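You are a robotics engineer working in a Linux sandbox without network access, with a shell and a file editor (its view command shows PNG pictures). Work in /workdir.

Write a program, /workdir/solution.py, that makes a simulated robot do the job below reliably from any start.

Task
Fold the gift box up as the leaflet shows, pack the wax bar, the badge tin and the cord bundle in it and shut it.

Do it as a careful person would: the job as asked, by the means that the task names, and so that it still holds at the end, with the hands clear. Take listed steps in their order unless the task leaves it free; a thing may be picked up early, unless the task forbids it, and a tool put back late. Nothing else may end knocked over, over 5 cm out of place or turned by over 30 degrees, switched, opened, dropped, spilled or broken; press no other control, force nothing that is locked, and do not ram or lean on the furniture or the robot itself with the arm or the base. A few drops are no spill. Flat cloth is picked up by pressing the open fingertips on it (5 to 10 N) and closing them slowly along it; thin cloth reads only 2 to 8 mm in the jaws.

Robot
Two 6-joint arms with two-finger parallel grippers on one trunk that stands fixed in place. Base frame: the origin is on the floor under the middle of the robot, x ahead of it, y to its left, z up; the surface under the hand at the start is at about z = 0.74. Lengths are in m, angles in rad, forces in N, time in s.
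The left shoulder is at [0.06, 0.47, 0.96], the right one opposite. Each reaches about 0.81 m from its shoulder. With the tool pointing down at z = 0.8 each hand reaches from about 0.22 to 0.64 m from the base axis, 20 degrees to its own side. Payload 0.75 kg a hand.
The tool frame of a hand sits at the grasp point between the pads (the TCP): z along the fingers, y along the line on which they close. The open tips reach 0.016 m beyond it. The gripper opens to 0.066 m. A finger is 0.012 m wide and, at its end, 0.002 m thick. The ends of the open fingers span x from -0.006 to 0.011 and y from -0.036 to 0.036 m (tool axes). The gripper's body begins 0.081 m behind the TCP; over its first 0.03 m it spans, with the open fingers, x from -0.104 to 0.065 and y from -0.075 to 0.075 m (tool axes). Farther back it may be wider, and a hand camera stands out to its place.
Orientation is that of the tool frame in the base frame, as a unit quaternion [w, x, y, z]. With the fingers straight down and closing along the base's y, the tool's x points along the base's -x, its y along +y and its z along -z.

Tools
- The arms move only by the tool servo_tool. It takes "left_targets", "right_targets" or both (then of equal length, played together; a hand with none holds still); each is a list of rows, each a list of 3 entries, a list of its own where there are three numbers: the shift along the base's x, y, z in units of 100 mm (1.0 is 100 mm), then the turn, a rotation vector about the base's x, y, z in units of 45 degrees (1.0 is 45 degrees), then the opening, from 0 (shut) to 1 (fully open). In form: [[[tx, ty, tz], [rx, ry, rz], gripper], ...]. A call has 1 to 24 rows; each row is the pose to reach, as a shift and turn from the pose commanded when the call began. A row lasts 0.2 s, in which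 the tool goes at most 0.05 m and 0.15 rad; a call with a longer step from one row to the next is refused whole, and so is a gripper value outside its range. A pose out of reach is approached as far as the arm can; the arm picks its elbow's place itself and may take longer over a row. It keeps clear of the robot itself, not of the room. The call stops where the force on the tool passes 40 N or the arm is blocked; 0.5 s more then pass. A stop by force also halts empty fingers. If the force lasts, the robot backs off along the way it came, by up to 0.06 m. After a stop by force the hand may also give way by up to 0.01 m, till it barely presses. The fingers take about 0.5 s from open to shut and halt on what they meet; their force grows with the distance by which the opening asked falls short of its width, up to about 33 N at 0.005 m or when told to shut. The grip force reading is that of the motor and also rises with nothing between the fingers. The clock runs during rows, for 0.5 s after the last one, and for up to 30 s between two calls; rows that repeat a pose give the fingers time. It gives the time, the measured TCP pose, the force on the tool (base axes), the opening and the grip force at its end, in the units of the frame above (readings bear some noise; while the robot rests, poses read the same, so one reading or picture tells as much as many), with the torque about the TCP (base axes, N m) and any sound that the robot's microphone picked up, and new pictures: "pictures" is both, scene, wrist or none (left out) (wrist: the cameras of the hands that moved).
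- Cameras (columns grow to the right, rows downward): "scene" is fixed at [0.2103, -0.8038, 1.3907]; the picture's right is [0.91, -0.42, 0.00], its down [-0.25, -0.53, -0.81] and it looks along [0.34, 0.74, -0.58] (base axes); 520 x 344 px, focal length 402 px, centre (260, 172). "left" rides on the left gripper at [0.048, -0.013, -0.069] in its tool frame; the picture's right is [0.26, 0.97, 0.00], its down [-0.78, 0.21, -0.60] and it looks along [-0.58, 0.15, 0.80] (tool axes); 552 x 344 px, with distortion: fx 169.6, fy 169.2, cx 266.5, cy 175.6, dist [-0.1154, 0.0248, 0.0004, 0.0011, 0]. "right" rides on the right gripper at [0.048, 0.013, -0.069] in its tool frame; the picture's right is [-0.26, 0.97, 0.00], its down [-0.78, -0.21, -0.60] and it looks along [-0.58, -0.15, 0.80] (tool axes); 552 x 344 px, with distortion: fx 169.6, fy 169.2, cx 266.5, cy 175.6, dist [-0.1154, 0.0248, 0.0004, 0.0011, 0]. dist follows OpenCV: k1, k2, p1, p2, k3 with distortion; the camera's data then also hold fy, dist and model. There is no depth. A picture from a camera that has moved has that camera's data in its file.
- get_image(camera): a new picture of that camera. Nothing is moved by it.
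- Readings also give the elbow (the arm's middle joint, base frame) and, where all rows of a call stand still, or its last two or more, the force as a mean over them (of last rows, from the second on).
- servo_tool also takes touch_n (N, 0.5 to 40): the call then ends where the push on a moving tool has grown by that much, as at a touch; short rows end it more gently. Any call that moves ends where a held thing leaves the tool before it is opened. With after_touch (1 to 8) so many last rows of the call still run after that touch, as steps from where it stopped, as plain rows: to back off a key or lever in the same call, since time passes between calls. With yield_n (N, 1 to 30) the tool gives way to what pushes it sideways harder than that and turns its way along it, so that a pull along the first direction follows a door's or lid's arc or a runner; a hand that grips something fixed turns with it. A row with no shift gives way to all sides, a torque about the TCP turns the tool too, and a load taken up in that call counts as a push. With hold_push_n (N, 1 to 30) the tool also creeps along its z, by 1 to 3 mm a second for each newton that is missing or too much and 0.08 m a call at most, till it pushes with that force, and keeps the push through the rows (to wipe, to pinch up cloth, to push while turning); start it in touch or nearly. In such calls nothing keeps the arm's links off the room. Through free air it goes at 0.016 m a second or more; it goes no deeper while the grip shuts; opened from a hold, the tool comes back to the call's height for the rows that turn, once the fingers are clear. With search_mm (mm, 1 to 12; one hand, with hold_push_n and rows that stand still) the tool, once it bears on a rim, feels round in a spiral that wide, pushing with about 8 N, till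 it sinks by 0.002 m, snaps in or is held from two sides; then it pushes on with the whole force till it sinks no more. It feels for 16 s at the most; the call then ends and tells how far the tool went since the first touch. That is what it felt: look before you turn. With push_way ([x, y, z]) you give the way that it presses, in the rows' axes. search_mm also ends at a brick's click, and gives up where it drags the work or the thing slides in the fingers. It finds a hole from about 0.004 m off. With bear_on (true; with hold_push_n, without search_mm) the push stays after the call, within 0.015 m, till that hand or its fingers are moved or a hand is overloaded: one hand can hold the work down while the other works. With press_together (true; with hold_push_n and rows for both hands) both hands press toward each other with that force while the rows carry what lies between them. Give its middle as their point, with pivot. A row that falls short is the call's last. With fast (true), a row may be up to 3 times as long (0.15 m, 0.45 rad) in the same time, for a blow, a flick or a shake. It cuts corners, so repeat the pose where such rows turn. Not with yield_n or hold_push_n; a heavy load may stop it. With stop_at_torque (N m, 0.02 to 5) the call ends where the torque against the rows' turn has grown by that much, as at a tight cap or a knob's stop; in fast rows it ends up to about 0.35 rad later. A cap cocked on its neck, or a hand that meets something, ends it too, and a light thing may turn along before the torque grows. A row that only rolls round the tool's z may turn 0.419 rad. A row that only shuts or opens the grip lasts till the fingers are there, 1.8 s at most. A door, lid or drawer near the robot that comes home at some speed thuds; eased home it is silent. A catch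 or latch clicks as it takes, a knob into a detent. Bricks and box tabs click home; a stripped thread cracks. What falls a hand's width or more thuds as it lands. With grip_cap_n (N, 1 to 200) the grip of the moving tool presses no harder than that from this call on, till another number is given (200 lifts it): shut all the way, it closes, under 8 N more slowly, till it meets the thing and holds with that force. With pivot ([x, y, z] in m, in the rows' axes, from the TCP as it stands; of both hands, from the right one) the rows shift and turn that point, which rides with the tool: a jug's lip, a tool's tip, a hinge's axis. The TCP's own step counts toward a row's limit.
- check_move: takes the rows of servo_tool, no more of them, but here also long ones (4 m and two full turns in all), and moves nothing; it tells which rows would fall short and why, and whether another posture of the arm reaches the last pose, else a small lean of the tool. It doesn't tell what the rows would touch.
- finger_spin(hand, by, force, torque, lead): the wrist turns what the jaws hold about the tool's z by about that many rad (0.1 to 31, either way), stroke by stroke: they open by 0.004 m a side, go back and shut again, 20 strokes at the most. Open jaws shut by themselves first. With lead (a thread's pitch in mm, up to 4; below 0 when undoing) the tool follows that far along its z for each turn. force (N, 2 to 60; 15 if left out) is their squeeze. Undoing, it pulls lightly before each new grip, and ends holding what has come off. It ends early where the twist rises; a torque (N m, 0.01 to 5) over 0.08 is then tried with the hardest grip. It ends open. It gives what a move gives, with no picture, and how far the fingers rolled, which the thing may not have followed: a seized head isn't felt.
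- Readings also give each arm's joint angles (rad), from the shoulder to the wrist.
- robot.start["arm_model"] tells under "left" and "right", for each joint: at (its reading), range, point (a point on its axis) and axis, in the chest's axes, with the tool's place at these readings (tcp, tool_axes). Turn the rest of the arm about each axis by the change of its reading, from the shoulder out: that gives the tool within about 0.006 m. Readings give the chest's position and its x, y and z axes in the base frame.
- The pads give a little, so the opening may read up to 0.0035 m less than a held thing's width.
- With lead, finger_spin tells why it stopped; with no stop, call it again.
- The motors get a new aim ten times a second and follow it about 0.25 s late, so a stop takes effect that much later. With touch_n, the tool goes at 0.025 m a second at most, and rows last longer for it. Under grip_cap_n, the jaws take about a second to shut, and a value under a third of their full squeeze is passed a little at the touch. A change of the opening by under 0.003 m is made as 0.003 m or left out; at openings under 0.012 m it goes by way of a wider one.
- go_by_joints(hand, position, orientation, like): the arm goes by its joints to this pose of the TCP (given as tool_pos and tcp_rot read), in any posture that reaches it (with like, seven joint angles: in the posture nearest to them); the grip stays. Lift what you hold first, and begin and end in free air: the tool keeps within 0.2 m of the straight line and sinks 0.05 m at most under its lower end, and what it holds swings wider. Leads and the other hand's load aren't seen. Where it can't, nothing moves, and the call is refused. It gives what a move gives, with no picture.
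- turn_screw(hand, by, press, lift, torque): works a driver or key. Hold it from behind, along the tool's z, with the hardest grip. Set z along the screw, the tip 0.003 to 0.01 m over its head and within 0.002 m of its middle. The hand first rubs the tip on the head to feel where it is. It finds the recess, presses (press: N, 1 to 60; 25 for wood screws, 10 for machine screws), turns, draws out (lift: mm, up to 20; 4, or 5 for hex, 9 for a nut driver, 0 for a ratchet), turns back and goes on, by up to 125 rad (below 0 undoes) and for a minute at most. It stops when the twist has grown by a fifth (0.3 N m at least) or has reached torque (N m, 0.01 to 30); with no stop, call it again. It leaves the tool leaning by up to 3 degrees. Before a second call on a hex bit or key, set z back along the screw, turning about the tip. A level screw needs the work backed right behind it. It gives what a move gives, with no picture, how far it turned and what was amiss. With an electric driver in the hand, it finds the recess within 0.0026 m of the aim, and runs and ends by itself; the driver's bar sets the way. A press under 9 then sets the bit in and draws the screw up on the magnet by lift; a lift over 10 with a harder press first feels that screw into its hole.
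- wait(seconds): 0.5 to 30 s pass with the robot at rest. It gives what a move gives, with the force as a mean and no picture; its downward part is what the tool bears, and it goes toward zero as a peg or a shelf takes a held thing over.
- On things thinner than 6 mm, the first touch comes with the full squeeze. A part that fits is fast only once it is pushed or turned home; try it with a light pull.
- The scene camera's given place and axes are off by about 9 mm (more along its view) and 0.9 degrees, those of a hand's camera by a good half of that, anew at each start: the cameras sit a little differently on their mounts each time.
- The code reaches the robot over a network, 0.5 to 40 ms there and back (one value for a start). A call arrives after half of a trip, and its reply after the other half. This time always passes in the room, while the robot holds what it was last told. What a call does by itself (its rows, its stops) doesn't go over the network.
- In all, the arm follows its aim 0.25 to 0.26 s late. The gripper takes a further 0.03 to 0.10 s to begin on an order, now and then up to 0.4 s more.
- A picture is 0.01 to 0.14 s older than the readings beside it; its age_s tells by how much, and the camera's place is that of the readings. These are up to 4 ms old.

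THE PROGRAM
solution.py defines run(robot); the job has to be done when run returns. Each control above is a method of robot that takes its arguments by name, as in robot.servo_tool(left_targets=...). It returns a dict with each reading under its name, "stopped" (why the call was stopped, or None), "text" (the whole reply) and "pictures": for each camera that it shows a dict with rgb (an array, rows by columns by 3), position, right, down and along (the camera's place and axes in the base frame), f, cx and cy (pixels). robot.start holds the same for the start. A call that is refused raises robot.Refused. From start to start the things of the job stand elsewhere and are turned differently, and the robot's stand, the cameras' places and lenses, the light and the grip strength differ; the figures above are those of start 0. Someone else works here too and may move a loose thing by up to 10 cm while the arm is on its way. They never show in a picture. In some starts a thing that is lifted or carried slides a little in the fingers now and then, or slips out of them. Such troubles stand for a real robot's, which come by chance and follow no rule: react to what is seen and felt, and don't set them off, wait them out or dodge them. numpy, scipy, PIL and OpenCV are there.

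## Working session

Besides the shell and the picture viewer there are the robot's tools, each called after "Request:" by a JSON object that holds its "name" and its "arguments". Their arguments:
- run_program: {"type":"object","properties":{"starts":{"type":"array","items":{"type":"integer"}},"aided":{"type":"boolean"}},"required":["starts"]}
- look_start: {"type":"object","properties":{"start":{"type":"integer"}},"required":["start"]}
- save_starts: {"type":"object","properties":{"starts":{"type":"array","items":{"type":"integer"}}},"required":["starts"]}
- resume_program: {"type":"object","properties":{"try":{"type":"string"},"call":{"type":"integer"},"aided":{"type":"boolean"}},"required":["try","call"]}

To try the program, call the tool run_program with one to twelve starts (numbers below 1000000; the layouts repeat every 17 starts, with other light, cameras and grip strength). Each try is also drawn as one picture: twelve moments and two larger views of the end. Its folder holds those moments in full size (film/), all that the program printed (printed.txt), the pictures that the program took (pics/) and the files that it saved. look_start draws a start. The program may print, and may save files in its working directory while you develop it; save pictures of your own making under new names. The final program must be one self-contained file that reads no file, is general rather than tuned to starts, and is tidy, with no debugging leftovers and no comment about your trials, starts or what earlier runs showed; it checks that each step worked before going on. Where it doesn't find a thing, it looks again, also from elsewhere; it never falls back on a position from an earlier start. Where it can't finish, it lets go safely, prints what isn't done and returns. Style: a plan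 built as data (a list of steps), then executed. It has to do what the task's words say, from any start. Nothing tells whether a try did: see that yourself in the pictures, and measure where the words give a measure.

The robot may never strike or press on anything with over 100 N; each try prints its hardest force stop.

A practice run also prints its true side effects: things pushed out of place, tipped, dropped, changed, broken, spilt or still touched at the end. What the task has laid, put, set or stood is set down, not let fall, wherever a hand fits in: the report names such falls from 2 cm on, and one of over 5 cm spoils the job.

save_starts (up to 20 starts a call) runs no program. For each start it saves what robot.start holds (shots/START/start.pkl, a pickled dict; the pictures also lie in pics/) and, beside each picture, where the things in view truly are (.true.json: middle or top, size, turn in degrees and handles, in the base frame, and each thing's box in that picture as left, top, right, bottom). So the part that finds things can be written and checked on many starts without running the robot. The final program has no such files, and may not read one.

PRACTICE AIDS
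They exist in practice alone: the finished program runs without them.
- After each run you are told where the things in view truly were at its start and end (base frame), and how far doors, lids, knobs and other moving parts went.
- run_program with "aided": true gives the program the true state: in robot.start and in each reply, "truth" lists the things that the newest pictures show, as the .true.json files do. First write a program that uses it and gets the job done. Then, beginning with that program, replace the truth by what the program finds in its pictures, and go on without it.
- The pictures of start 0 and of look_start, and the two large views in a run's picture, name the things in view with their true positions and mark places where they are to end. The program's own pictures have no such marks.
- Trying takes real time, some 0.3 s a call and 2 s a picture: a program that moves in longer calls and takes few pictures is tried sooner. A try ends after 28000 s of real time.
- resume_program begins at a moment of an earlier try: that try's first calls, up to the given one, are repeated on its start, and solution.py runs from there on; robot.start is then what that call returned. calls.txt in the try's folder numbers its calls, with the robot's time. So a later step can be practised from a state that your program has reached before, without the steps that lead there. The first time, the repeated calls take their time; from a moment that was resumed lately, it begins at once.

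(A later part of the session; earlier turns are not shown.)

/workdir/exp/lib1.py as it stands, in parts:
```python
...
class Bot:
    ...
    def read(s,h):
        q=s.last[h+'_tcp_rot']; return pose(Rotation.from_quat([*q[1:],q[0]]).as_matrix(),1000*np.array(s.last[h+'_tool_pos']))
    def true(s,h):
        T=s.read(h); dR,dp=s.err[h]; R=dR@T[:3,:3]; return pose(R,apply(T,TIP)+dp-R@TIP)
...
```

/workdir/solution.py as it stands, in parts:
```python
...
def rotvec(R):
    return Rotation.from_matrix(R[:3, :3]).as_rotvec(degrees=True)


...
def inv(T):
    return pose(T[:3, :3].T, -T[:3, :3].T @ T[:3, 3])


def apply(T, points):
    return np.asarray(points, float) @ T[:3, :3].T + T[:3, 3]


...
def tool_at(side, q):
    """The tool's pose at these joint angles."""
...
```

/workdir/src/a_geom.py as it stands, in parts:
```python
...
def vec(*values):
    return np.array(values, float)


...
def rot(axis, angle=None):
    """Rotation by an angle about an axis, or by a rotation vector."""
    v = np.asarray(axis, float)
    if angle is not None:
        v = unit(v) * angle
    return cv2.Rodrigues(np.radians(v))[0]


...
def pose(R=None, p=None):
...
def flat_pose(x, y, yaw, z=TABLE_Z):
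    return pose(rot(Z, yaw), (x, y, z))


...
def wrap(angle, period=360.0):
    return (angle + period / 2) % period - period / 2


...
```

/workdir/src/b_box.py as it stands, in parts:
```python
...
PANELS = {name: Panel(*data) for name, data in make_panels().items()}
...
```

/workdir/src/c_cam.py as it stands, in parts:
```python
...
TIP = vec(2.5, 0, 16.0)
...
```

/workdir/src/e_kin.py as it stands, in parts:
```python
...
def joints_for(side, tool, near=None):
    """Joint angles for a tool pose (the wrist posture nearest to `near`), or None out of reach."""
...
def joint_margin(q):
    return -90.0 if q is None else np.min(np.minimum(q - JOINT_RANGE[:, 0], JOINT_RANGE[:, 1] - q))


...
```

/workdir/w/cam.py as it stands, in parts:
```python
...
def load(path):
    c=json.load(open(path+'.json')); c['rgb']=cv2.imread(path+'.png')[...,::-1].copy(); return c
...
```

```bash
cd /workdir && cat exp/lib1.py exp/e7.py exp/e8.py build.sh w/dev.py w/mont.py
```

```text
import pickle
np.set_printoptions(precision=1,suppress=True,linewidth=200)
DOWN=np.diag([-1.,1,-1])
SH={'back wall':'back','right back ear':'back ear+','left back ear':'back ear-','lid':'lid','right side':'side+','left side':'side-','right lid wing':'wing+','left lid wing':'wing-','front wall':'front','right front ear':'front ear+','left front ear':'front ear-','wall top':'rim','inner wall':'inner','lid flap':'flap'}
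def hand(tip,y,lean=(0,0,0),off=0):
    """tool pose: tip point (box frame), direction of tool y (deg about z from box x), then a lean rotvec; off: y offset of the point"""
    R=rot(lean)@rot(Z,y-90)@DOWN
    return pose(R,np.array(tip,float)-R@(TIP+off*Y))
class Bot:
    def __init__(s,robot,state=None):
        s.r=robot; s.last=robot.start; s.log=[]; s.n=0; s.ang={}; s.pics={}
        s.cmd={h:s.read(h) for h in('left','right')}
        s.g={h:s.last[h+'_gripper_width']*1e3 for h in('left','right')}
        s.err={h:(np.eye(3),np.zeros(3)) for h in('left','right')}
        s.note(robot.start,'start')
        if state: s.__dict__.update(pickle.loads(state))
        else: s.M={h:fit_mount(h,[(Picture(robot.start['pictures'][h]),s.g[h])])[0] for h in('left','right')}
        s.B0=s.B=s.Bt
    def upd(s):
        T={t['name']:t for t in s.last.get('truth',[])}; s.T=T
        s.ang.update({SH[n[9:]]:t['now'] for n,t in T.items() if n[9:] in SH})
        if 'gift box' not in T: return
        b=T['gift box']; yaw=b['yaw']; s.tilt=b['tilt']; s.bz=b['centre'][2]*1e3-741.5
        s.Bt=flat_pose(b['centre'][0]*1e3,b['centre'][1]*1e3,yaw)
    def read(s,h):
        q=s.last[h+'_tcp_rot']; return pose(Rotation.from_quat([*q[1:],q[0]]).as_matrix(),1000*np.array(s.last[h+'_tool_pos']))
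    def true(s,h):
        T=s.read(h); dR,dp=s.err[h]; R=dR@T[:3,:3]; return pose(R,apply(T,TIP)+dp-R@TIP)
    def toread(s,h,T):
        dR,dp=s.err[h]; R=dR.T@T[:3,:3]; return pose(R,apply(T,TIP)-dp-R@TIP)
    def here(s,h): return inv(s.B)@s.true(h)
    def aim(s,h):
        T=s.cmd[h]; dR,dp=s.err[h]; R=dR@T[:3,:3]; return inv(s.B)@pose(R,apply(T,TIP)+dp-R@TIP)
    def note(s,r,tag):
        s.last={**s.last,'stopped':None,'text':'',**r}; s.upd()
        d={k:v for k,v in s.last.items() if k!='pictures'}; d['tag']=tag; d['n']=s.n; d['cmd']=dict(s.cmd); d['pictures']={}
        d['state']={k:pickle.loads(pickle.dumps(getattr(s,k))) for k in('cmd','g','err','M','ang') if hasattr(s,k)}
        for c,p in r.get('pictures',{}).items():
            f=f'my_{s.n:03d}_{c}.png'; cv2.imwrite(f,p['rgb'][...,::-1]); d['pictures'][c]={**{k:v for k,v in p.items() if k!='rgb'},'file':f}; s.pics[c]=p
        s.log.append(d); pickle.dump(s.log,open('log.pkl','wb')); s.n+=1
    def fit(s,h):
        s.B=s.Bt; T=s.here(h); pic=Picture(s.pics[h])
        f=fit_box(pic,T@s.M[h],s.ang,pivot=apply(T,TIP),spread=(1.5,5))
        if f is None or f['count']<25: print('   fit failed',f and f['count']); return
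        Tt=s.B@f['camera']@inv(s.M[h]); T=s.read(h)
        s.err[h]=(Tt[:3,:3]@T[:3,:3].T,apply(Tt,TIP)-apply(T,TIP)); s.q=f"fit{f['count']}/{f['seen']} e{rotvec(s.err[h][0])}{s.err[h][1]}"
    def show(s,h,tag=''):
        r=s.last; T=inv(s.Bt)@s.true(h); w=r[h+'_gripper_width']*500
        ang=' '.join(f"{n}={a:.0f}" for n,a in s.ang.items() if abs(a)>0.6)
        D=inv(s.B0)@s.Bt
        extra=[l[:130] for l in r['text'].split('\n') if not l.startswith(('t:','left_','right_','chest','truth','left joints','right joints','stopped'))]
        Bi=s.Bt[:3,:3].T
        print(f"#{s.n-1} {tag} {h[0]} +{apply(T,TIP+w*Y)} -{apply(T,TIP-w*Y)} lag{Bi@(s.read(h)-s.cmd[h])[:3,3]} F{(Bi@vec(*r[h+'_ft_force'])).round()} w{2*w:.1f}/{r[h+'_grip_force']:.0f}N | {D[:2,3].round()} {yaw_of(D):.0f}y {s.tilt}t z{s.bz:.0f} {ang}",(r['stopped'] or '')[:60],*extra,getattr(s,'q',''))
        s.q=''
    def path(s,h,way,v=40,w=7,pic=None,tag='',hold=0,quiet=False,**k):
        """way: list of (tool pose in the box frame or None, opening mm or None)"""
        pts=[]; Ta,ga=s.cmd[h],s.g[h]
        for T,g in way:
            T=Ta if T is None else s.toread(h,s.B@T); g=ga if g is None else g
            n=int(max(np.linalg.norm((T-Ta)[:3,3])/v,np.linalg.norm(rotvec(T@inv(Ta)))/w))+1
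            for i in range(1,n+1): pts.append((blend(Ta,T,i/n),ga+(g-ga)*i/n))
            Ta,ga=T,g
        pts+=[pts[-1]]*hold
        while pts:
            ch,pts=pts[:24],pts[24:]; C=s.cmd[h]
            rows=[[list((T-C)[:3,3]/100),list(rotvec(T[:3,:3]@C[:3,:3].T)/45),float(np.clip(g/65.9,0,1))] for T,g in ch]
            r=s.r.servo_tool(**{h+'_targets':rows},pictures=(pic if not pts and pic else 'none'),**k)
            s.cmd[h]=ch[-1][0]; s.g[h]=ch[-1][1]; s.last={**s.last,**r}
            bad=r['stopped'] or 'out of reach' in r['text']
            if bad or 'hold_push_n' in k: s.cmd[h]=s.read(h)
            s.note(r,tag)
            if bad: break
        if h in r['pictures']: s.fit(h); s.log[-1]['state']['err']=dict(s.err)
        if not quiet: s.show(h,tag)
        return r
    def go(s,h,T,g=None,**k): return s.path(h,[(T,g)],**k)
    def fix(s,h,T,n=2,tol=0.8,**k):
        """close the gap between the measured and the wanted pose"""
        for i in range(n):
            H=s.here(h); dp=apply(T,TIP)-apply(H,TIP); dR=T[:3,:3]@H[:3,:3].T
            if np.linalg.norm(dp)<tol and np.linalg.norm(rotvec(dR))<.5: break
            C=s.aim(h); R=dR@C[:3,:3]; s.go(h,pose(R,apply(C,TIP)+dp-R@TIP),tag='fix',**k)
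    def rel(s,h,d=(0,0,0),g=None,**k): return s.go(h,pose(p=d)@s.aim(h),g,**k)
    def q_(s,h): return np.degrees(np.delete(s.last[h+'_joint angles'],2))
    def travel(s,h,T,g=None,**k):
        Tr=s.toread(h,s.B@T); q1=joints_for(h,Tr); q0=joints_for(h,s.cmd[h],s.q_(h))
        if joint_margin(q1)<0: print('UNREACHABLE',q1)
        n=int(abs(q1-q0).max()/15)+1; way=[]; dR,dp=s.err[h]
        for i in range(1,n+1):
            t=i/n; R=tool_at(h,q0+(q1-q0)*t)[:3,:3]; p=(1-t)*apply(s.cmd[h],TIP)+t*apply(Tr,TIP)+dp; R=dR@R
            way.append((inv(s.B)@pose(R,p-R@TIP),g))
        return s.path(h,way,w=8,**k)
    def press(s,h,F,step=2,n=10,d=(0,0,-1)):
        d=vec(*d)
        for i in range(n):
            f=-(s.B[:3,:3]@d)@vec(*s.last[h+'_ft_force'])
            if f>F-1.5: break
            s.rel(h,d*np.clip((F-f)/3.5,.7,step),quiet=True,tag='press')
        s.show(h,'pressed')
    def flap_pose(s,name,angle,r,along=0,sign=1,tiltx=0,off=0):
        """tool along the flap, tips r from the crease; tool y = sign * flap's inside normal"""
        p=PANELS[name]; P=panel_poses({**s.ang,name:angle})[name]
        z=-p.way; y=sign*Z; R=rot(Z,tiltx)@np.array([np.cross(y,z),y,z]).T
        return P@pose(R,p.point+p.way*r+p.axis*along+Z*off-R@TIP)
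def lean_pose(name,angles,angle,r,lean,along=0,sign=1,off=0):
    """tips r from the crease on the flap at `angle`; tool as if along a flap at angle `lean`"""
    p=PANELS[name]; P=panel_poses({**angles,name:angle})[name]; Q=panel_poses({**angles,name:lean})[name]
    z=-p.way; y=sign*Z; R=Q[:3,:3]@np.array([np.cross(y,z),y,z]).T
    return pose(R,apply(P,p.point+p.way*r+p.axis*along+Z*off)-R@TIP)
def feas(h,B,Ts,flip=False):
    q=None; m=999; s5=999; qs=[]
    for T in Ts:
        q2=joints_for(h,B@T,q)
        if q2 is None: return -90,0,qs
        if q is None and flip: q2=joints_for(h,B@T,q2*(1,1,1,1,-1,1)-vec(0,0,0,180*np.sign(q2[3]),0,180*np.sign(q2[5])))
        q=q2; m=min(m,joint_margin(q)); s5=min(s5,abs(q[4])); qs.append(q)
    return round(m),round(s5),qs
def fork_pose(s,name,sg,lean,w,a=4,along=0,z=CARD):
    """inner fingertip on the parent panel, a from the crease; lean>0 lifts the outer finger"""
    p=PANELS[name]; P=panel_poses(s.ang)[p.parent]; y=-sg*p.way; R=rot(p.axis,lean)@np.array([np.cross(y,-Z),y,-Z]).T
    tip=p.point*(1,1,0)-p.way*a+p.axis*along+Z*z
    return P@pose(R,tip-R@(TIP+sg*w/2*Y))
def width(s,h): return s.last[h+'_gripper_width']*1e3
def pry(s,h,name,sg,to=50,along=0,a=10):
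    p=PANELS[name]; H=lambda z: fork_pose(s,name,sg,-2.8,66,a,along,z)
    s.travel(h,H(50),66,pic='wrist',tag='high',quiet=True)
    s.go(h,H(12),tag='hover',quiet=True)
    s.fix(h,H(7),2,quiet=True)
    s.press(h,17,3)
    s.go(h,None,32,tag='close',grip_cap_n=12,hold=1)
    C=s.aim(h); w=width(s,h); piv=apply(C,TIP+sg*w/2*Y)
    s.go(h,turn_about(piv,p.axis,3)@C,w=1,tag='rot3',quiet=True)
    s.path(h,[(turn_about(piv,p.axis,t)@C,None) for t in np.linspace(3,to+2.8,5)[1:]],tag='rot',w=4)
    s.rel(h,(0,0,8),tag='out',quiet=True)
    s.rel(h,(0,0,30),66,tag='up')
def run(robot):
    s=Bot(robot,STATE); h='right'; name='side+'; p=PANELS[name]; sg=-1
    s.rel(h,(0,0,-2),quiet=True)
    s.go(h,None,52,tag='close',hold=1)
    C=s.aim(h); w=width(s,h); piv=apply(C,TIP+sg*w/2*Y)
    s.go(h,turn_about(piv,p.axis,3)@C,w=1,tag='rot3',quiet=True)
    for t in (19,35):
        s.go(h,turn_about(piv,p.axis,t)@C,w=4.1,tag=f'rot{t}')
    s.rel(h,(0,0,12),tag='out',quiet=True)
    s.rel(h,(0,0,30),66,tag='up')
    for k in range(5):
        a0=s.ang[name]; s.B=s.Bt; a=8
        if a0<3: return
        H=lambda z,lean=0,w=66: fork_pose(s,name,sg,lean,w,a,0,z)
        s.go(h,H(25+51*np.sin(np.radians(a0))),66,pic='wrist',tag='high',quiet=True)
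        s.go(h,H(10),tag='hover',quiet=True); s.fix(h,H(7),1,quiet=True); s.press(h,14,3)
        off=apply(s.aim(h),TIP+sg*33*Y)-apply(H(CARD),TIP+sg*33*Y); O=pose(p=off)
        w=51*np.cos(np.radians(a0))+a
        if a0<35:
            s.go(h,O@H(CARD,0,w-7),w-7,v=5,tag='near')
            s.path(h,[(O@H(CARD,l,w-7),w-7) for l in (12,25,37,50)],w=4,tag='stroke')
            s.path(h,[(O@H(CARD,l,w-7),w-7) for l in (37,25,12,0)],w=8,tag='back',quiet=True)
        else:
            for l,w in ((10,30),(25,20),(40,12),(50,6)):
                s.go(h,O@H(CARD,l,w),w,v=3,w=4,tag='near',pic='both' if l==50 else None)
            s.go(h,O@H(CARD,10,45),45,v=6,tag='open',quiet=True)
        s.rel(h,(0,0,12),tag='out',quiet=True)
        s.rel(h,(0,0,50),66,tag='up')
        if a0>=35: break
    s.note(robot.wait(seconds=5),'wait'); s.show(h)
def run(robot):
    s=Bot(robot,STATE); h='right'; name='side+'; p=PANELS[name]; sg=-1
    for a,hold in ((80,10),(105,0),(132,0),(132,10)):
        a0=s.ang[name]
        s.B=s.Bt; L=max(a0,48)
        T=lean_pose(name,{},a0,24,L,sign=sg); g=30
        s.travel(h,T@pose(p=(0,0,-45)),g,tag='above',pic='wrist',quiet=True)
        s.go(h,T,g,tag='straddle',quiet=True)
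        s.fix(h,T,1,quiet=True); s.show(h,'straddle')
        if L>a0:
            T=lean_pose(name,{},L,24,L,sign=sg); s.go(h,T,8,tag='raise',quiet=True)
        s.go(h,None,0,tag='pinch',grip_cap_n=20)
        C=s.aim(h)
        s.path(h,[(turn_about(p.point,p.axis,t)@C,None) for t in np.linspace(0,a-L,8)[1:]],tag=f'fold{a}',pic='both')
        if hold: s.note(robot.wait(seconds=hold),'wait')
        s.path(h,[(turn_about(p.point,p.axis,t)@C,None) for t in np.linspace(a-L,a-L-20,3)[1:]],tag=f'back',quiet=True)
        s.go(h,None,50,tag='release',quiet=True)
        s.go(h,s.aim(h)@pose(p=(0,0,-45)),tag='away')
    s.note(robot.wait(seconds=10),'wait'); s.show(h)
#!/bin/bash
cd /workdir; cat src/[a-e]_*.py exp/lib1.py exp/$1.py > solution.py
python3 - "$@" >> solution.py <<'P'
import sys,pickle,glob
if len(sys.argv)>2:
    d=glob.glob(f'/workdir/runs/{int(sys.argv[2]):03d}_*')[0]; log=pickle.load(open(d+'/log.pkl','rb')); n=int(sys.argv[3])
    e=[e for i,e in enumerate(log) if e.get('n',i)==n][0]
    print('STATE=',repr(pickle.dumps({**e['state'],'n':n+1})))
else: print('STATE=None')
P
import glob,pickle,sys,os
for f in sorted(glob.glob('/workdir/src/[a-e]_*.py')): exec(open(f).read())
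np.set_printoptions(precision=1,suppress=True,linewidth=200)
SH={'back wall':'back','right back ear':'back ear+','left back ear':'back ear-','lid':'lid','right side':'side+','left side':'side-','right lid wing':'wing+','left lid wing':'wing-','front wall':'front','right front ear':'front ear+','left front ear':'front ear-','wall top':'rim','inner wall':'inner','lid flap':'flap'}
def rundir(n): return '/workdir/runs/'+n if '_' in str(n) else sorted(glob.glob('/workdir/runs/*'))[-1] if n=='L' else glob.glob(f'/workdir/runs/{int(n):03d}_*')[0]
def loadlog(n):
    d=rundir(n); log=pickle.load(open(d+'/log.pkl','rb'))
    for e in log:
        for c,p in e['pictures'].items(): p['rgb']=cv2.imread(d+'/'+p['file'])[...,::-1].copy()
    return log
def toolpose(e,h):
    q=e[h+'_tcp_rot']; return pose(Rotation.from_quat([*q[1:],q[0]]).as_matrix(),1000*np.array(e[h+'_tool_pos']))
def truebox(e):
    T={t['name']:t for t in e['truth']}; b=T['gift box']; yaw=b['yaw']
    a=T.get('gift box inner wall'); c=T.get('gift box lid') or T.get('gift box back wall')
    if a and c:
        d=np.array(c['pivot'])-a['pivot']; y2=np.degrees(np.arctan2(d[1],d[0]))-90
        if abs(wrap(y2-yaw))<.8 and np.linalg.norm(d[:2])>.15: yaw=y2
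    return flat_pose(b['centre'][0]*1e3,b['centre'][1]*1e3,yaw),{SH[n[9:]]:t['now'] for n,t in T.items() if n[9:] in SH}
def drawbox(pic,cam,angles,sc=1.5,f=None):
    im=cv2.resize(pic.rgb[...,::-1],None,fx=sc,fy=sc,interpolation=cv2.INTER_CUBIC); P=panel_poses(angles)
    for n,p in PANELS.items():
        pts=np.vstack([c+np.outer(np.linspace(0,1,30),e) for c,e in zip(p.corners,p.edges)]); pts=apply(P[n],np.c_[pts,np.full(len(pts),CARD/2)])
        vis=first_hit(P,cam[:3,3],pts)>.97; q=apply(inv(cam),pts); uv=pic.project(q)
        for u in uv[vis&(q[:,2]>10)&pic.holds(uv,0)]: im[int((u[1]+.5)*sc),int((u[0]+.5)*sc)]=(255,255,0)
    if f:
        for u,r in zip(f['target'],f['r']): cv2.circle(im,tuple(((u+.5)*sc).astype(int)),1,(0,255,0) if abs(r)<1 else (0,0,255),-1)
    return im
def grid(ims,cols,name='/workdir/w/a.png'):
    H=max(i.shape[0] for i in ims);W=max(i.shape[1] for i in ims)
    ims=[np.pad(i,((0,H-i.shape[0]),(0,W-i.shape[1]),(0,0))) for i in ims]
    while len(ims)%cols: ims.append(ims[0]*0)
    cv2.imwrite(name,np.vstack([np.hstack(ims[i:i+cols]) for i in range(0,len(ims),cols)]))
import sys,cv2,numpy as np,glob
# usage: mont.py run cols scale names...
run=sys.argv[1]; d=sorted(glob.glob('/workdir/runs/*'))[-1] if run=='L' else glob.glob(f'/workdir/runs/{int(run):03d}_*')[0]
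cols=int(sys.argv[2]); sc=float(sys.argv[3]); ims=[]
names=sys.argv[4:]
fs=[]
for n in names:
    if n in('r','l','s','w'): fs+=sorted(f for f in glob.glob(d+'/my_*.png') if f.split('_')[-1][0] in (n if n!='w' else 'rl'))
    elif n[0]=='f': fs+=glob.glob(d+f'/film/{int(n[1:]):02d}_*.png')
    else: fs+=glob.glob(d+f'/my_{int(n[:-1]):03d}_{n[-1]}*.png')
for f in fs:
    im=cv2.imread(f)
    if im.shape[0]!=344: im=cv2.resize(im,(int(im.shape[1]*344/im.shape[0]),344),interpolation=cv2.INTER_AREA)
    o=np.zeros((344,552,3),np.uint8); o[:,:im.shape[1]]=im[:,:552]
    o=cv2.resize(o,None,fx=sc,fy=sc,interpolation=cv2.INTER_CUBIC if sc>1 else cv2.INTER_AREA)
    cv2.putText(o,f.split('/')[-1][:-4].replace('my_',''),(4,14),0,.5,(0,255,255),1); ims.append(o)
while len(ims)%cols: ims.append(ims[0]*0)
cv2.imwrite('/workdir/w/a.png',np.vstack([np.hstack(ims[i:i+cols]) for i in range(0,len(ims),cols)]))
```

View /workdir/start0/pics/000_scene.png

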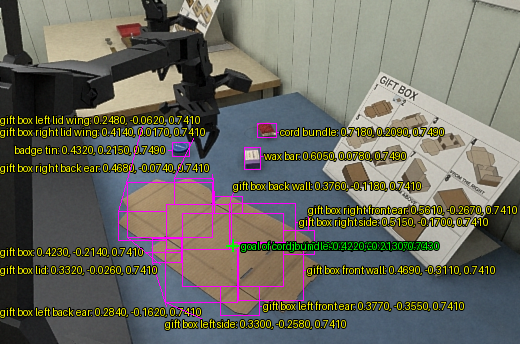

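View /workdir/w/leaf1.png

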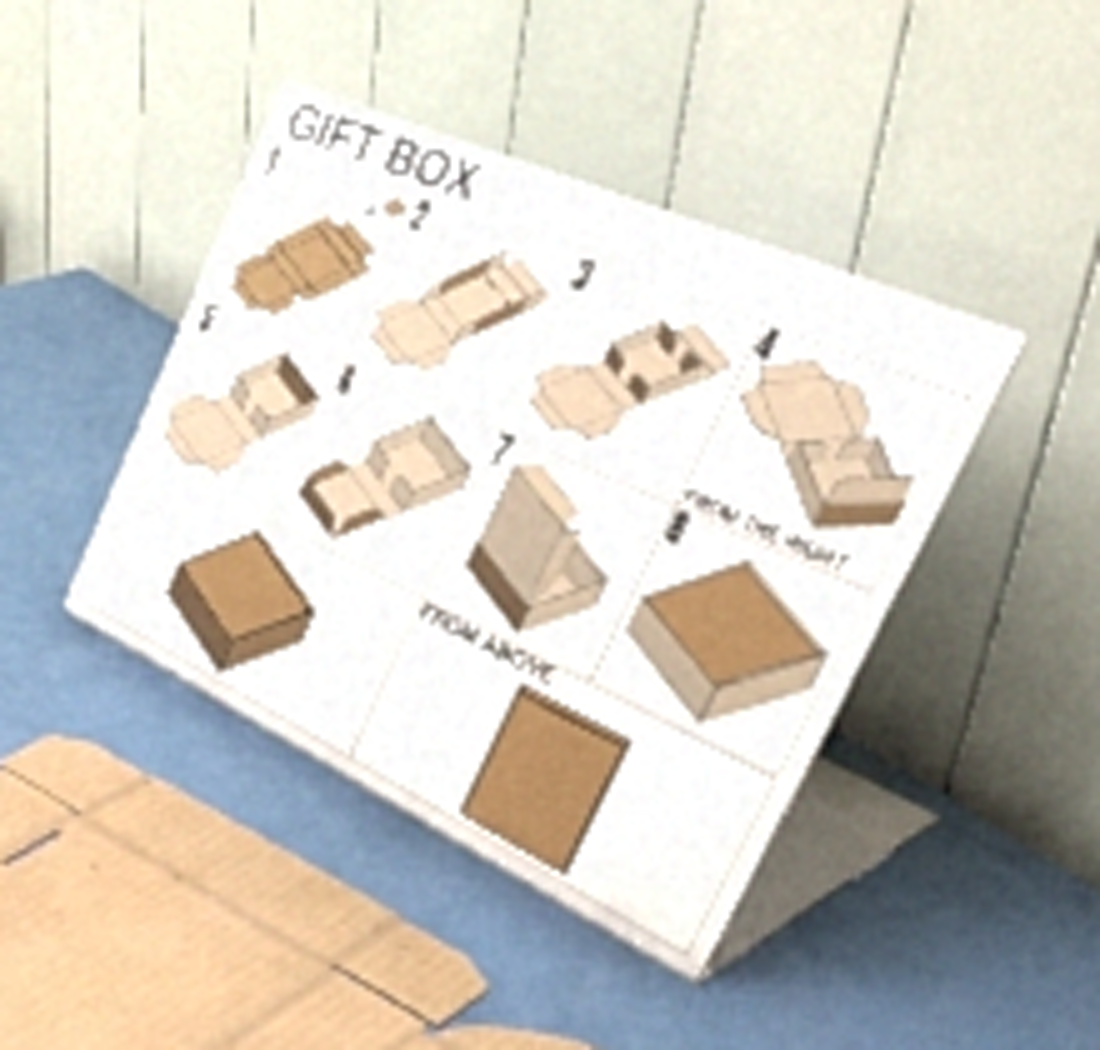

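```bash
cd /workdir && cat w/t11.py w/t12.py; python3 w/t11.py; python3 - <<'P'
import json,glob
f=glob.glob('shots/2/pics/*scene*.true.json')[0]
d=json.load(open(f))
for t in d['things']: print(t)
P
```

```text
exec(open('/workdir/w/dev.py').read())
import json
def truth(i):
    T={}
    for f in glob.glob(f'/workdir/shots/{i}/pics/*.true.json'):
        for t in json.load(open(f))['things']: T[t['name']]=t
    return T
if __name__=='__main__':
  for i in range(17):
    T=truth(i); b=T['gift box']; o=f"{i:2d} box {1e3*vec(*b['centre'][:2]).round(3)} {b['yaw']:.0f} |"
    for n in ('wax bar','badge tin','cord bundle'):
        if n not in T: o+=' --'; continue
        c=1e3*vec(*T[n]['centre']); d=[np.linalg.norm((c-shoulder_of(h))[:2]) for h in('left','right')]; k=int(np.argmin(d))
        r=c-shoulder_of(('left','right')[k]); rel=wrap(T[n]['yaw']-np.degrees(np.arctan2(r[1],r[0])),180)
        o+=f" {n[:3]} {c[0]:.0f},{c[1]:.0f} {'LR'[k]}{d[k]:.0f} rel{rel:.0f} |"
    print(o)
  print({k:v for k,v in T['wax bar'].items()},T['cord bundle'],T['badge tin'])
exec(open('/workdir/w/dev.py').read())
np.set_printoptions(precision=2,suppress=True,linewidth=200)
DOWN=np.diag([-1.,1,-1])
def lever(h,q):
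    T=tool_at(h,q); u=UPPER_ARM*np.sin(np.radians(q[1]+ELBOW_OFFSET)); f=FOREARM*np.sin(np.radians(q[1]+q[2])); s=-1 if h=='left' else 1
    return u,f,HAND*T[:3,2]@rot(Z,s*q[0])[:,0]
def data(runs,h='right'):
    out=[]
    for r in runs:
        log=pickle.load(open(rundir(r)+'/log.pkl','rb'))
        if r in('14',): first=pickle.load(open(rundir('10')+'/log.pkl','rb'))[0]
        else: first=log[0]
        R0=toolpose(first,h); prev=None; 
        for e in log:
            if e.get('stopped') or 'out of reach' in e.get('text',''): break
            if h+'_joint angles' not in e: continue
            q=np.degrees(np.delete(e[h+'_joint angles'],2)); C=e['cmd'][h]
            C=pose(C[:3,:3]@R0[:3,:3].T@DOWN,C[:3,3]); qc=joints_for(h,C,q); qr=joints_for(h,toolpose(e,h),q)
            if prev is not None and e['tag'] in('high','hover','up','above','away','r','leaf','out','straddle') and qc is not None: out.append((r,e['tag'],qr,qc,qr-prev,C))
            prev=qr
    return out
if __name__=='__main__':
  for r,tag,q,qc,dq,C in data(['10','14','16','9']):
    print(r,f'{tag:8s}',q.round(),'dq',dq.round(0),'lag',q-qc)
 0 box [ 423. -214.] 26 | wax 605,78 L671 rel-74 | bad 432,215 L451 rel-21 | cor 718,209 L708 rel-79 |
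 1 box [ 537. -285.] -167 | wax 542,15 L663 rel-23 | bad 385,133 L468 rel-13 | cor 522,120 L580 rel36 |
 2 box [399. -73.] 178 | wax 434,276 L421 rel28 | bad 579,126 L623 rel72 | cor 547,277 L524 rel-67 |
 3 box [ 429. -108.] -167 | wax 587,271 L563 rel-83 | bad 638,165 L654 rel39 | cor 559,81 L633 rel19 |
 4 box [ 466. -209.] 177 | wax 666,118 L701 rel-51 | bad 520,55 L620 rel-88 | cor 564,171 L586 rel-13 |
 5 box [433. -45.] -159 | wax 582,168 L603 rel-43 | bad 663,242 L645 rel-4 | cor 347,214 L385 rel-11 |
 6 box [ 464. -199.] -162 | wax 600,45 L687 rel80 | bad 470,78 L567 rel35 | cor 649,-109 R691 rel81 |
 7 box [ 390. -269.] 163 | wax 559,59 L646 rel-22 | bad 614,-123 R654 rel-6 | cor 511,-57 R612 rel-48 |
 8 box [ 432. -255.] -142 | wax 440,-23 R587 rel12 | bad 435,163 L485 rel81 | cor 596,-75 R666 rel-54 |
 9 box [ 499. -245.] -159 | wax 531,146 L572 rel69 | bad 584,-17 R693 rel-2 | cor 458,37 L588 rel56 |
10 box [ 435. -277.] -168 | wax 387,12 L563 rel74 | bad 344,137 L438 rel25 | cor 433,237 L440 rel-8 |
11 box [ 427. -321.] -170 | wax 546,4 L673 rel53 | bad 409,-71 R530 rel16 | cor 619,93 L674 rel-30 |
12 box [ 346. -157.] 150 | wax 614,215 L610 rel85 | bad 580,65 L659 rel-35 | cor 472,221 L481 rel-44 |
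13 box [445. -93.] 144 | wax 514,246 L506 rel-62 | bad 352,265 L357 rel-10 | cor 679,251 L657 rel-42 |
14 box [ 511. -243.] 39 | wax 534,239 L527 rel87 | bad 410,98 L511 rel-45 | cor 634,75 L697 rel71 |
15 box [ 495. -318.] 154 | wax 409,-106 R504 rel30 | bad 557,117 L610 rel41 | cor 549,-11 R671 rel67 |
16 box [ 506. -274.] -151 | wax 426,28 L574 rel-55 | bad 591,-29 R690 rel10 | cor 471,211 L486 rel39 |
{'name': 'wax bar', 'centre': [0.426, 0.028, 0.749], 'size': [0.085, 0.04, 0.019], 'yaw': -105.0, 'tilt': 0, 'foot_top_z': [0.74, 0.759], 'box': [176, 117, 227, 156]} {'name': 'cord bundle', 'centre': [0.471, 0.211, 0.749], 'size': [0.08, 0.045, 0.018], 'yaw': -173.0, 'tilt': 0, 'foot_top_z': [0.74, 0.758], 'box': [276, 153, 304, 186]} {'name': 'badge tin', 'centre': [0.591, -0.029, 0.749], 'size': [0.051, 0.05, 0.019], 'yaw': 50.0, 'tilt': 0, 'foot_top_z': [0.74, 0.759], 'box': [181, 192, 191, 208]}
{'name': 'gift box', 'centre': [0.399, -0.073, 0.741], 'size': [0.153, 0.163, 0.003], 'yaw': 178.0, 'tilt': 0, 'foot_top_z': [0.74, 0.743], 'box': [225, 180, 335, 257]}
{'name': 'wax bar', 'centre': [0.434, 0.276, 0.749], 'size': [0.085, 0.04, 0.019], 'yaw': -179.0, 'tilt': 0, 'foot_top_z': [0.74, 0.759], 'box': [86, 262, 130, 311]}
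{'name': 'gift box inside', 'top': [0.399, -0.075, 0.743], 'size': [0.126, 0.126], 'yaw': 178.0}
{'name': 'badge tin', 'centre': [0.579, 0.126, 0.749], 'size': [0.051, 0.05, 0.019], 'yaw': 38.0, 'tilt': 0, 'foot_top_z': [0.74, 0.759], 'box': [135, 192, 161, 215]}
{'name': 'cord bundle', 'centre': [0.547, 0.277, 0.749], 'size': [0.08, 0.045, 0.018], 'yaw': -89.0, 'tilt': 0, 'foot_top_z': [0.74, 0.758], 'box': [56, 230, 107, 264]}
{'name': 'gift box right side', 'centre': [0.297, -0.07, 0.741], 'moves': 'turns', 'axis': [0.03, 1.0, 0.0], 'pivot': [0.322, -0.071, 0.741], 'now': -0.0, 'shut_open': [90.0, 0.0], 'box': [271, 221, 352, 275]}
{'name': 'gift box inner wall', 'centre': [0.403, 0.092, 0.741], 'handles': [[0.404, 0.109, 0.741]], 'moves': 'turns', 'axis': [1.0, -0.03, 0.0], 'pivot': [0.403, 0.066, 0.741], 'now': 0.0, 'shut_open': [90.0, 0.0], 'box': [180, 222, 243, 282]}
{'name': 'gift box right front ear', 'centre': [0.3, 0.037, 0.741], 'handles': [[0.305, 0.06, 0.741]], 'moves': 'turns', 'axis': [1.0, -0.03, 0.0], 'pivot': [0.298, 0.008, 0.741], 'now': -0.0, 'shut_open': [90.0, 0.0], 'box': [245, 257, 287, 286]}
{'name': 'gift box front wall', 'centre': [0.402, 0.034, 0.741], 'moves': 'turns', 'axis': [1.0, -0.03, 0.0], 'pivot': [0.401, 0.009, 0.741], 'now': -0.0, 'shut_open': [90.0, 0.0], 'box': [202, 210, 270, 271]}
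{'name': 'gift box right back ear', 'centre': [0.294, -0.177, 0.741], 'handles': [[0.298, -0.199, 0.741]], 'moves': 'turns', 'axis': [-1.0, 0.03, 0.0], 'pivot': [0.294, -0.148, 0.741], 'now': 0.0, 'shut_open': [90.0, 0.0], 'box': [336, 210, 369, 236]}
{'name': 'gift box back wall', 'centre': [0.396, -0.18, 0.741], 'moves': 'turns', 'axis': [-1.0, 0.03, 0.0], 'pivot': [0.397, -0.154, 0.741], 'now': -0.0, 'shut_open': [90.0, 0.0], 'box': [288, 172, 354, 221]}
{'name': 'gift box wall top', 'centre': [0.403, 0.063, 0.741], 'moves': 'turns', 'axis': [1.0, -0.03, 0.0], 'pivot': [0.402, 0.06, 0.741], 'now': -0.0, 'shut_open': [90.0, 0.0], 'box': [202, 221, 246, 270]}
{'name': 'gift box left side', 'centre': [0.501, -0.076, 0.741], 'moves': 'turns', 'axis': [-0.03, -1.0, 0.0], 'pivot': [0.475, -0.075, 0.741], 'now': -0.0, 'shut_open': [90.0, 0.0], 'box': [213, 169, 286, 209]}
{'name': 'gift box left front ear', 'centre': [0.504, 0.032, 0.741], 'handles': [[0.494, 0.055, 0.741]], 'moves': 'turns', 'axis': [1.0, -0.03, 0.0], 'pivot': [0.504, 0.002, 0.741], 'now': -0.0, 'shut_open': [90.0, 0.0], 'box': [191, 196, 225, 220]}
{'name': 'gift box left back ear', 'centre': [0.498, -0.182, 0.741], 'handles': [[0.487, -0.204, 0.741]], 'moves': 'turns', 'axis': [-1.0, 0.03, 0.0], 'pivot': [0.499, -0.154, 0.741], 'now': 0.0, 'shut_open': [90.0, 0.0], 'box': [274, 162, 306, 180]}
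{'name': 'gift box right lid wing', 'centre': [0.301, -0.283, 0.741], 'handles': [[0.286, -0.294, 0.741]], 'moves': 'turns', 'axis': [0.03, 1.0, 0.0], 'pivot': [0.321, -0.28, 0.741], 'now': 0.0, 'shut_open': [90.0, 0.0], 'box': [355, 183, 411, 212]}
```

```bash
cd /workdir && ls runs/014_start7/film runs/016_start7/film && cat w/t10.py && python3 - <<'P'
import pickle
s=pickle.load(open('shots/2/start.pkl','rb'))
print(s.keys()); print(s['right_joint angles'], s['right_tool_pos'], s['right_tcp_rot'])
print({k:v for k,v in s['pictures']['scene'].items() if k!='rgb'})
P
```

```text
runs/014_start7/film:
00_18s.png
01_29s.png
02_40s.png
03_60s.png
04_72s.png
05_84s.png
06_99s.png
07_113s.png
08_125s.png
09_145s.png
10_161s.png
11_175s.png

runs/016_start7/film:
00_0s.png
01_0s.png
02_6s.png
03_6s.png
04_13s.png
05_13s.png
06_20s.png
07_20s.png
08_26s.png
09_26s.png
10_26s.png
11_26s.png
exec(open('/workdir/w/dev.py').read())
import json
ims=[]
S=7.
def top(pic,cam,z=740):
    x,y=np.meshgrid(np.arange(1050,50,-S),np.arange(850,-950,-S),indexing='ij'); P=np.stack([x,y,0*x+z],-1)
    q=apply(inv(cam),P); uv=pic.project(q).astype(np.float32); uv[(q[...,2]<10)|(np.hypot(q[...,0],q[...,1])>2.2*q[...,2])]=-10
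    im=cv2.remap(pic.rgb[...,::-1].copy(),uv[...,0],uv[...,1],cv2.INTER_LINEAR)
    for k in range(200,1001,200): im[int((1050-k)/S),::3]=(0,255,255)
    for k in range(-800,801,400): im[::3,int((850-k)/S)]=(0,255,255)
    return im
for i in range(17):
    st=pickle.load(open(f'shots/{i}/start.pkl','rb')); pic=Picture(st['pictures']['scene']); im=top(pic,pic.read_pose); cv2.putText(im,str(i),(3,14),0,.5,(0,0,255),2); ims.append(im)
log=loadlog('16')
for n,h in((11,'right'),(2,'left')):
    e=log[n]; pic=Picture(e['pictures'][h]); ims.append(top(pic,toolpose(e,h)@e['state']['M'][h]))
grid(ims,5)
e=log[11]; pic=Picture(e['pictures']['right']); B,_=truebox(e); cam=toolpose(e,'right')@e['state']['M']['right']
f=fit_box(pic,inv(B)@cam,{},spread=(3,10),reaches=(24,24,14,8,5,3,2)); cam=B@f['camera']; print(f['count'])
for uv in ((300,293),(359,293),(381,320),(300,318),(381,343),(506,140),(520,30)):
    r=cam[:3,:3]@pic.rays([uv])[0]; print(uv,[ (cam[:3,3]+r*(z-cam[2,3])/r[2]).round() for z in (740,800,830)])
dict_keys(['stopped', 'text', 't', 'left_tool_pos', 'left_tcp_rot', 'left_ft_force', 'left_moment', 'left_gripper_width', 'left_grip_force', 'left_joint angles', 'left_elbow', 'right_tool_pos', 'right_tcp_rot', 'right_ft_force', 'right_moment', 'right_gripper_width', 'right_grip_force', 'right_joint angles', 'right_elbow', 'chest position', 'chest axes', 'pictures', 'arm_model'])
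[0.958, 0.524, 0.0, 1.07, 0.002, 1.573, 0.948] [0.3459, -0.0635, 0.9835] [-0.007, -0.004, 1.0, -0.009]
{'position': array([-0.1055,  0.3805,  1.412 ]), 'right': array([-0.6001, -0.7999,  0.    ]), 'down': array([-0.5071,  0.3804, -0.7734]), 'along': array([ 0.6187, -0.4641, -0.6339]), 'f': 472.6, 'cx': 260.0, 'cy': 172.0, 'age_s': 0.096}
```

View /workdir/runs/014_start7/film.png

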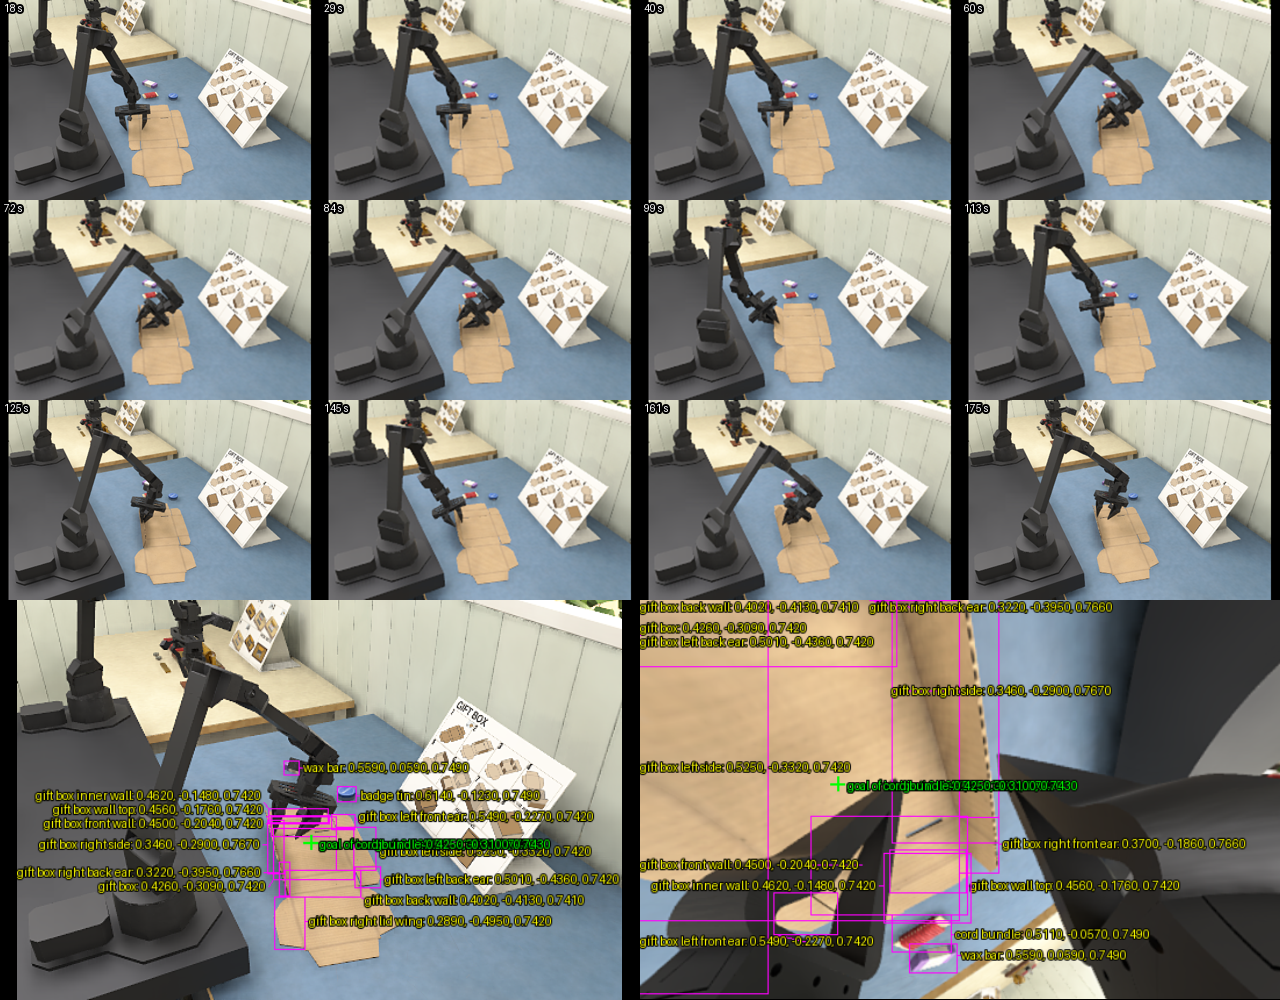

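```bash
cd /workdir && cat > w/t13.py <<'P'
exec(open('/workdir/w/dev.py').read())
def hand(tip,out,lean,roll=0,off=0):
    out=vec(*out,0)[:3]
    R=rot(np.cross(Z,out),lean)@rot(Z,roll)@np.array([np.cross(out,-Z),out,-Z]).T
    return pose(R,np.array(tip,float)-R@(TIP+off*Y))
def feas(h,B,Ts):
    best=(-99,0,0)
    for flip in (0,1):
        q=None; m=999; s5=999; d=0
        for T in Ts:
            q2=joints_for(h,B@T,q)
            if q2 is None: return (-99,0,0)
            if q is None and flip: q2=wrap(q2*(1,1,1,1,-1,1)+vec(0,0,0,180,0,180))
            q=q2; m=min(m,joint_margin(q)); s5=min(s5,abs(q[4]))
        if not flip or False: best=(round(m),round(s5),flip)
    return best
def fork(name,roll,a=10,w=40,along=0):
    p=PANELS[name]; tip=p.point-p.way*a+p.axis*along
    return [hand(tip,-p.way,l,roll,(w/2 if roll==0 else -w/2)) for l in np.linspace(-3,50,12)]
if __name__=='__main__':
  for st in [(330,0,180),(330,-60,180),(360,-30,180),(330,-150,180),(380,-250,180),(380,-200,160),(400,-150,145),(400,-250,210)]:
    B=flat_pose(*st); print(st)
    for n in ('side+','side-','inner','flap','wing+','wing-'):
        print('   %-6s'%n,*[f"{h[0]}{roll:3d} {str(feas(h,B,fork(n,roll))[:2]):10s}" for h in('right','left') for roll in(0,180)])
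P
python3 w/t13.py
```

```text
(330, 0, 180)
   side+  r  0 (-3, 53)   r180 (-4, 54)   l  0 (-4, 54)   l180 (-3, 53)  
   side-  r  0 (-1, 49)   r180 (-30, 48)  l  0 (-30, 48)  l180 (-1, 49)  
   inner  r  0 (-99, 0)   r180 (-99, 0)   l  0 (6, 39)    l180 (5, 40)   
   flap   r  0 (25, 29)   r180 (21, 28)   l  0 (-99, 0)   l180 (-99, 0)  
   wing+  r  0 (24, 28)   r180 (24, 28)   l  0 (-99, 0)   l180 (-99, 0)  
   wing-  r  0 (32, 24)   r180 (-71, 23)  l  0 (-99, 0)   l180 (-99, 0)  
(330, -60, 180)
   side+  r  0 (10, 45)   r180 (9, 45)    l  0 (-99, 0)   l180 (-99, 0)  
   side-  r  0 (15, 40)   r180 (-41, 40)  l  0 (-99, 0)   l180 (-99, 0)  
   inner  r  0 (-99, 0)   r180 (-99, 0)   l  0 (-99, 0)   l180 (-99, 0)  
   flap   r  0 (30, 26)   r180 (10, 25)   l  0 (-99, 0)   l180 (-99, 0)  
   wing+  r  0 (28, 22)   r180 (28, 23)   l  0 (-99, 0)   l180 (-99, 0)  
   wing-  r  0 (37, 18)   r180 (-82, 17)  l  0 (-99, 0)   l180 (-99, 0)  
(360, -30, 180)
   side+  r  0 (-1, 51)   r180 (-2, 51)   l  0 (-99, 0)   l180 (-99, 0)  
   side-  r  0 (2, 44)    r180 (-32, 44)  l  0 (-99, 0)   l180 (-99, 0)  
   inner  r  0 (-99, 0)   r180 (-99, 0)   l  0 (-12, 45)  l180 (-99, 0)  
   flap   r  0 (25, 30)   r180 (14, 30)   l  0 (-99, 0)   l180 (-99, 0)  
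   wing+  r  0 (24, 27)   r180 (23, 27)   l  0 (-99, 0)   l180 (-99, 0)  
   wing-  r  0 (31, 21)   r180 (-73, 20)  l  0 (-99, 0)   l180 (-99, 0)  
(330, -150, 180)
   side+  r  0 (19, 34)   r180 (20, 34)   l  0 (-99, 0)   l180 (-99, 0)  
   side-  r  0 (26, 30)   r180 (-59, 29)  l  0 (-99, 0)   l180 (-99, 0)  
   inner  r  0 (-53, 24)  r180 (15, 24)   l  0 (-99, 0)   l180 (-99, 0)  
   flap   r  0 (35, 25)   r180 (-76, 24)  l  0 (-99, 0)   l180 (-99, 0)  
   wing+  r  0 (26, 15)   r180 (27, 15)   l  0 (-99, 0)   l180 (-99, 0)  
   wing-  r  0 (29, 10)   r180 (-93, 10)  l  0 (-99, 0)   l180 (-99, 0)  
(380, -250, 180)
   side+  r  0 (23, 27)   r180 (22, 28)   l  0 (-99, 0)   l180 (-99, 0)  
   side-  r  0 (29, 20)   r180 (-72, 19)  l  0 (-99, 0)   l180 (-99, 0)  
   inner  r  0 (-57, 29)  r180 (25, 30)   l  0 (-99, 0)   l180 (-99, 0)  
   flap   r  0 (35, 31)   r180 (-70, 30)  l  0 (-99, 0)   l180 (-99, 0)  
   wing+  r  0 (28, 17)   r180 (28, 17)   l  0 (-99, 0)   l180 (-99, 0)  
   wing-  r  0 (33, 1)    r180 (33, 1)    l  0 (-99, 0)   l180 (-99, 0)  
(380, -200, 160)
   side+  r  0 (8, 36)    r180 (22, 37)   l  0 (-99, 0)   l180 (-99, 0)  
   side-  r  0 (28, 35)   r180 (-56, 35)  l  0 (-99, 0)   l180 (-99, 0)  
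   inner  r  0 (-58, 18)  r180 (12, 19)   l  0 (-99, 0)   l180 (-99, 0)  
   flap   r  0 (29, 18)   r180 (1, 18)    l  0 (-99, 0)   l180 (-99, 0)  
   wing+  r  0 (22, 14)   r180 (24, 14)   l  0 (-99, 0)   l180 (-99, 0)  
   wing-  r  0 (26, 13)   r180 (-96, 13)  l  0 (-99, 0)   l180 (-99, 0)  
(400, -150, 145)
   side+  r  0 (-51, 48)  r180 (18, 48)   l  0 (-99, 0)   l180 (-99, 0)  
   side-  r  0 (23, 48)   r180 (-46, 47)  l  0 (-99, 0)   l180 (-99, 0)  
   inner  r  0 (-99, 0)   r180 (-99, 0)   l  0 (-99, 0)   l180 (-99, 0)  
   flap   r  0 (21, 12)   r180 (20, 11)   l  0 (-99, 0)   l180 (-99, 0)  
   wing+  r  0 (-79, 22)  r180 (35, 22)   l  0 (-99, 0)   l180 (-99, 0)  
   wing-  r  0 (36, 23)   r180 (-84, 22)  l  0 (-99, 0)   l180 (-99, 0)  
(400, -250, 210)
   side+  r  0 (19, 26)   r180 (19, 26)   l  0 (-99, 0)   l180 (-99, 0)  
   side-  r  0 (24, 4)    r180 (24, 4)    l  0 (-99, 0)   l180 (-99, 0)  
   inner  r  0 (-56, 40)  r180 (29, 41)   l  0 (-99, 0)   l180 (-99, 0)  
   flap   r  0 (25, 40)   r180 (-50, 40)  l  0 (-99, 0)   l180 (-99, 0)  
   wing+  r  0 (12, 33)   r180 (12, 33)   l  0 (-99, 0)   l180 (-99, 0)  
   wing-  r  0 (-67, 16)  r180 (19, 17)   l  0 (-99, 0)   l180 (-99, 0)  
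```

```bash
cd /workdir && cat > exp/e10.py <<'P'
import time
def hand(tip,out,lean,roll=0,off=0):
    out=vec(*out,0)[:3]
    R=rot(np.cross(Z,out),lean)@rot(Z,roll)@np.array([np.cross(out,-Z),out,-Z]).T
    return pose(R,np.array(tip,float)-R@(TIP+off*Y))
def run(robot):
    rng=np.random.default_rng(int(robot.start['right_tool_pos'][0]*1e4)); log=[]
    Q=lambda r,h: np.degrees(np.delete(r[h+'_joint angles'],2))
    def quat(T):
        x,y,z,w=Rotation.from_matrix(T[:3,:3]).as_quat(); return [w,x,y,z]
    cmd={};q={}
    for h,s in(('left',1),('right',-1)):
        T=hand((330,s*300,900),(0,1),0)
        r=robot.go_by_joints(hand=h,position=list(T[:3,3]/1e3),orientation=quat(T)); print(r['text']); cmd[h]=T; q[h]=joints_for(h,T,Q(r,h))
        log.append((h,'joints',q[h],Q(r,h),r[h+'_tool_pos'],r[h+'_ft_force'],r['t'],r[h+'_tcp_rot']))
    def move(qs,tag,hold=0):
        n=1
        while True:
            Ts={h:[tool_at(h,q[h]+(qs[h]-q[h])*i/n) for i in range(n+1)] for h in qs}
            if all(np.linalg.norm((a-b)[:3,3])<45 and np.linalg.norm(rotvec(a@inv(b)))<8 for h in qs for a,b in zip(Ts[h],Ts[h][1:])): break
            n+=1
        for i in range(1,n+1,24):
            k={h+'_targets':[[list((T-cmd[h])[:3,3]/100),list(rotvec(T@inv(cmd[h]))/45),1.0] for T in Ts[h][i:i+24]] for h in qs}
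            r=robot.servo_tool(**k,pictures='none')
            for h in qs: cmd[h]=Ts[h][i:i+24][-1]
            if r['stopped'] or 'out of reach' in r['text']: print(r['text']); pickle.dump(log,open('cal.pkl','wb')); return False
        for h in qs:
            q[h]=qs[h]; log.append((h,tag,q[h],Q(r,h),r[h+'_tool_pos'],r[h+'_ft_force'],r['t'],r[h+'_tcp_rot']))
        return True
    def ok(h,qq):
        T=tool_at(h,qq); s=1 if h=='left' else -1
        return joint_margin(qq)>6 and qq[4]>18 and T[2,3]>850 and s*T[1,3]>130 and T[0,3]<520 and T[0,3]>290 and -T[2,2]>.6 and s*apply(T,(0,0,-200))[1]>130
    for k in range(22):
        qs={}
        for h,s in(('left',1),('right',-1)):
            while True:
                a=rng.uniform(0,6.3); T=hand((rng.uniform(300,520),s*rng.uniform(100,450),rng.uniform(850,880)),(np.cos(a),np.sin(a)),rng.uniform(0,50),rng.uniform(0,360))
                qq=joints_for(h,T)
                if qq is not None and abs(qq-q[h]).max()<110 and all(ok(h,q[h]+(qq-q[h])*t) for t in np.linspace(.05,1,20)): break
            qs[h]=qq
        if not move(qs,'far'): return
        if k%5==0:
            r=robot.wait(seconds=3)
            for h in qs:
                if h+'_tool_pos' in r: log.append((h,'wait',q[h],Q(r,h),r[h+'_tool_pos'],r[h+'_ft_force'],r['t'],r[h+'_tcp_rot']))
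        for sz in (3,1):
            if not move({h:q[h]+rng.uniform(-sz,sz,6) for h in q},f'small{sz}'): return
    pickle.dump(log,open('cal.pkl','wb'))
P
cat src/[a-e]_*.py > solution.py; echo "import pickle" >> solution.py; cat exp/e10.py >> solution.py
```

```text
(no output)
```

Request:
{"name": "run_program", "arguments": {"starts": [3,8,12]}}

```text
start 3: the simulator could not run this start; take another

start 8: the simulator could not run this start; take another

start 12: the simulator could not run this start; take another
```

```bash
ls -la --time-style=full-iso /workdir/runs/017*/ | grep -E "printed|cal.pkl|runs"
```

```text
/workdir/runs/017_start12/:
-rw-r--r--  1 agent agent  1426 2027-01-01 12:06:59.473719414 +0000 printed.txt
/workdir/runs/017_start3/:
-rw-r--r--  1 agent agent  1426 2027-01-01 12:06:57.857012735 +0000 printed.txt
/workdir/runs/017_start8/:
-rw-r--r--  1 agent agent  1416 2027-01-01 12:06:57.389689088 +0000 printed.txt
```

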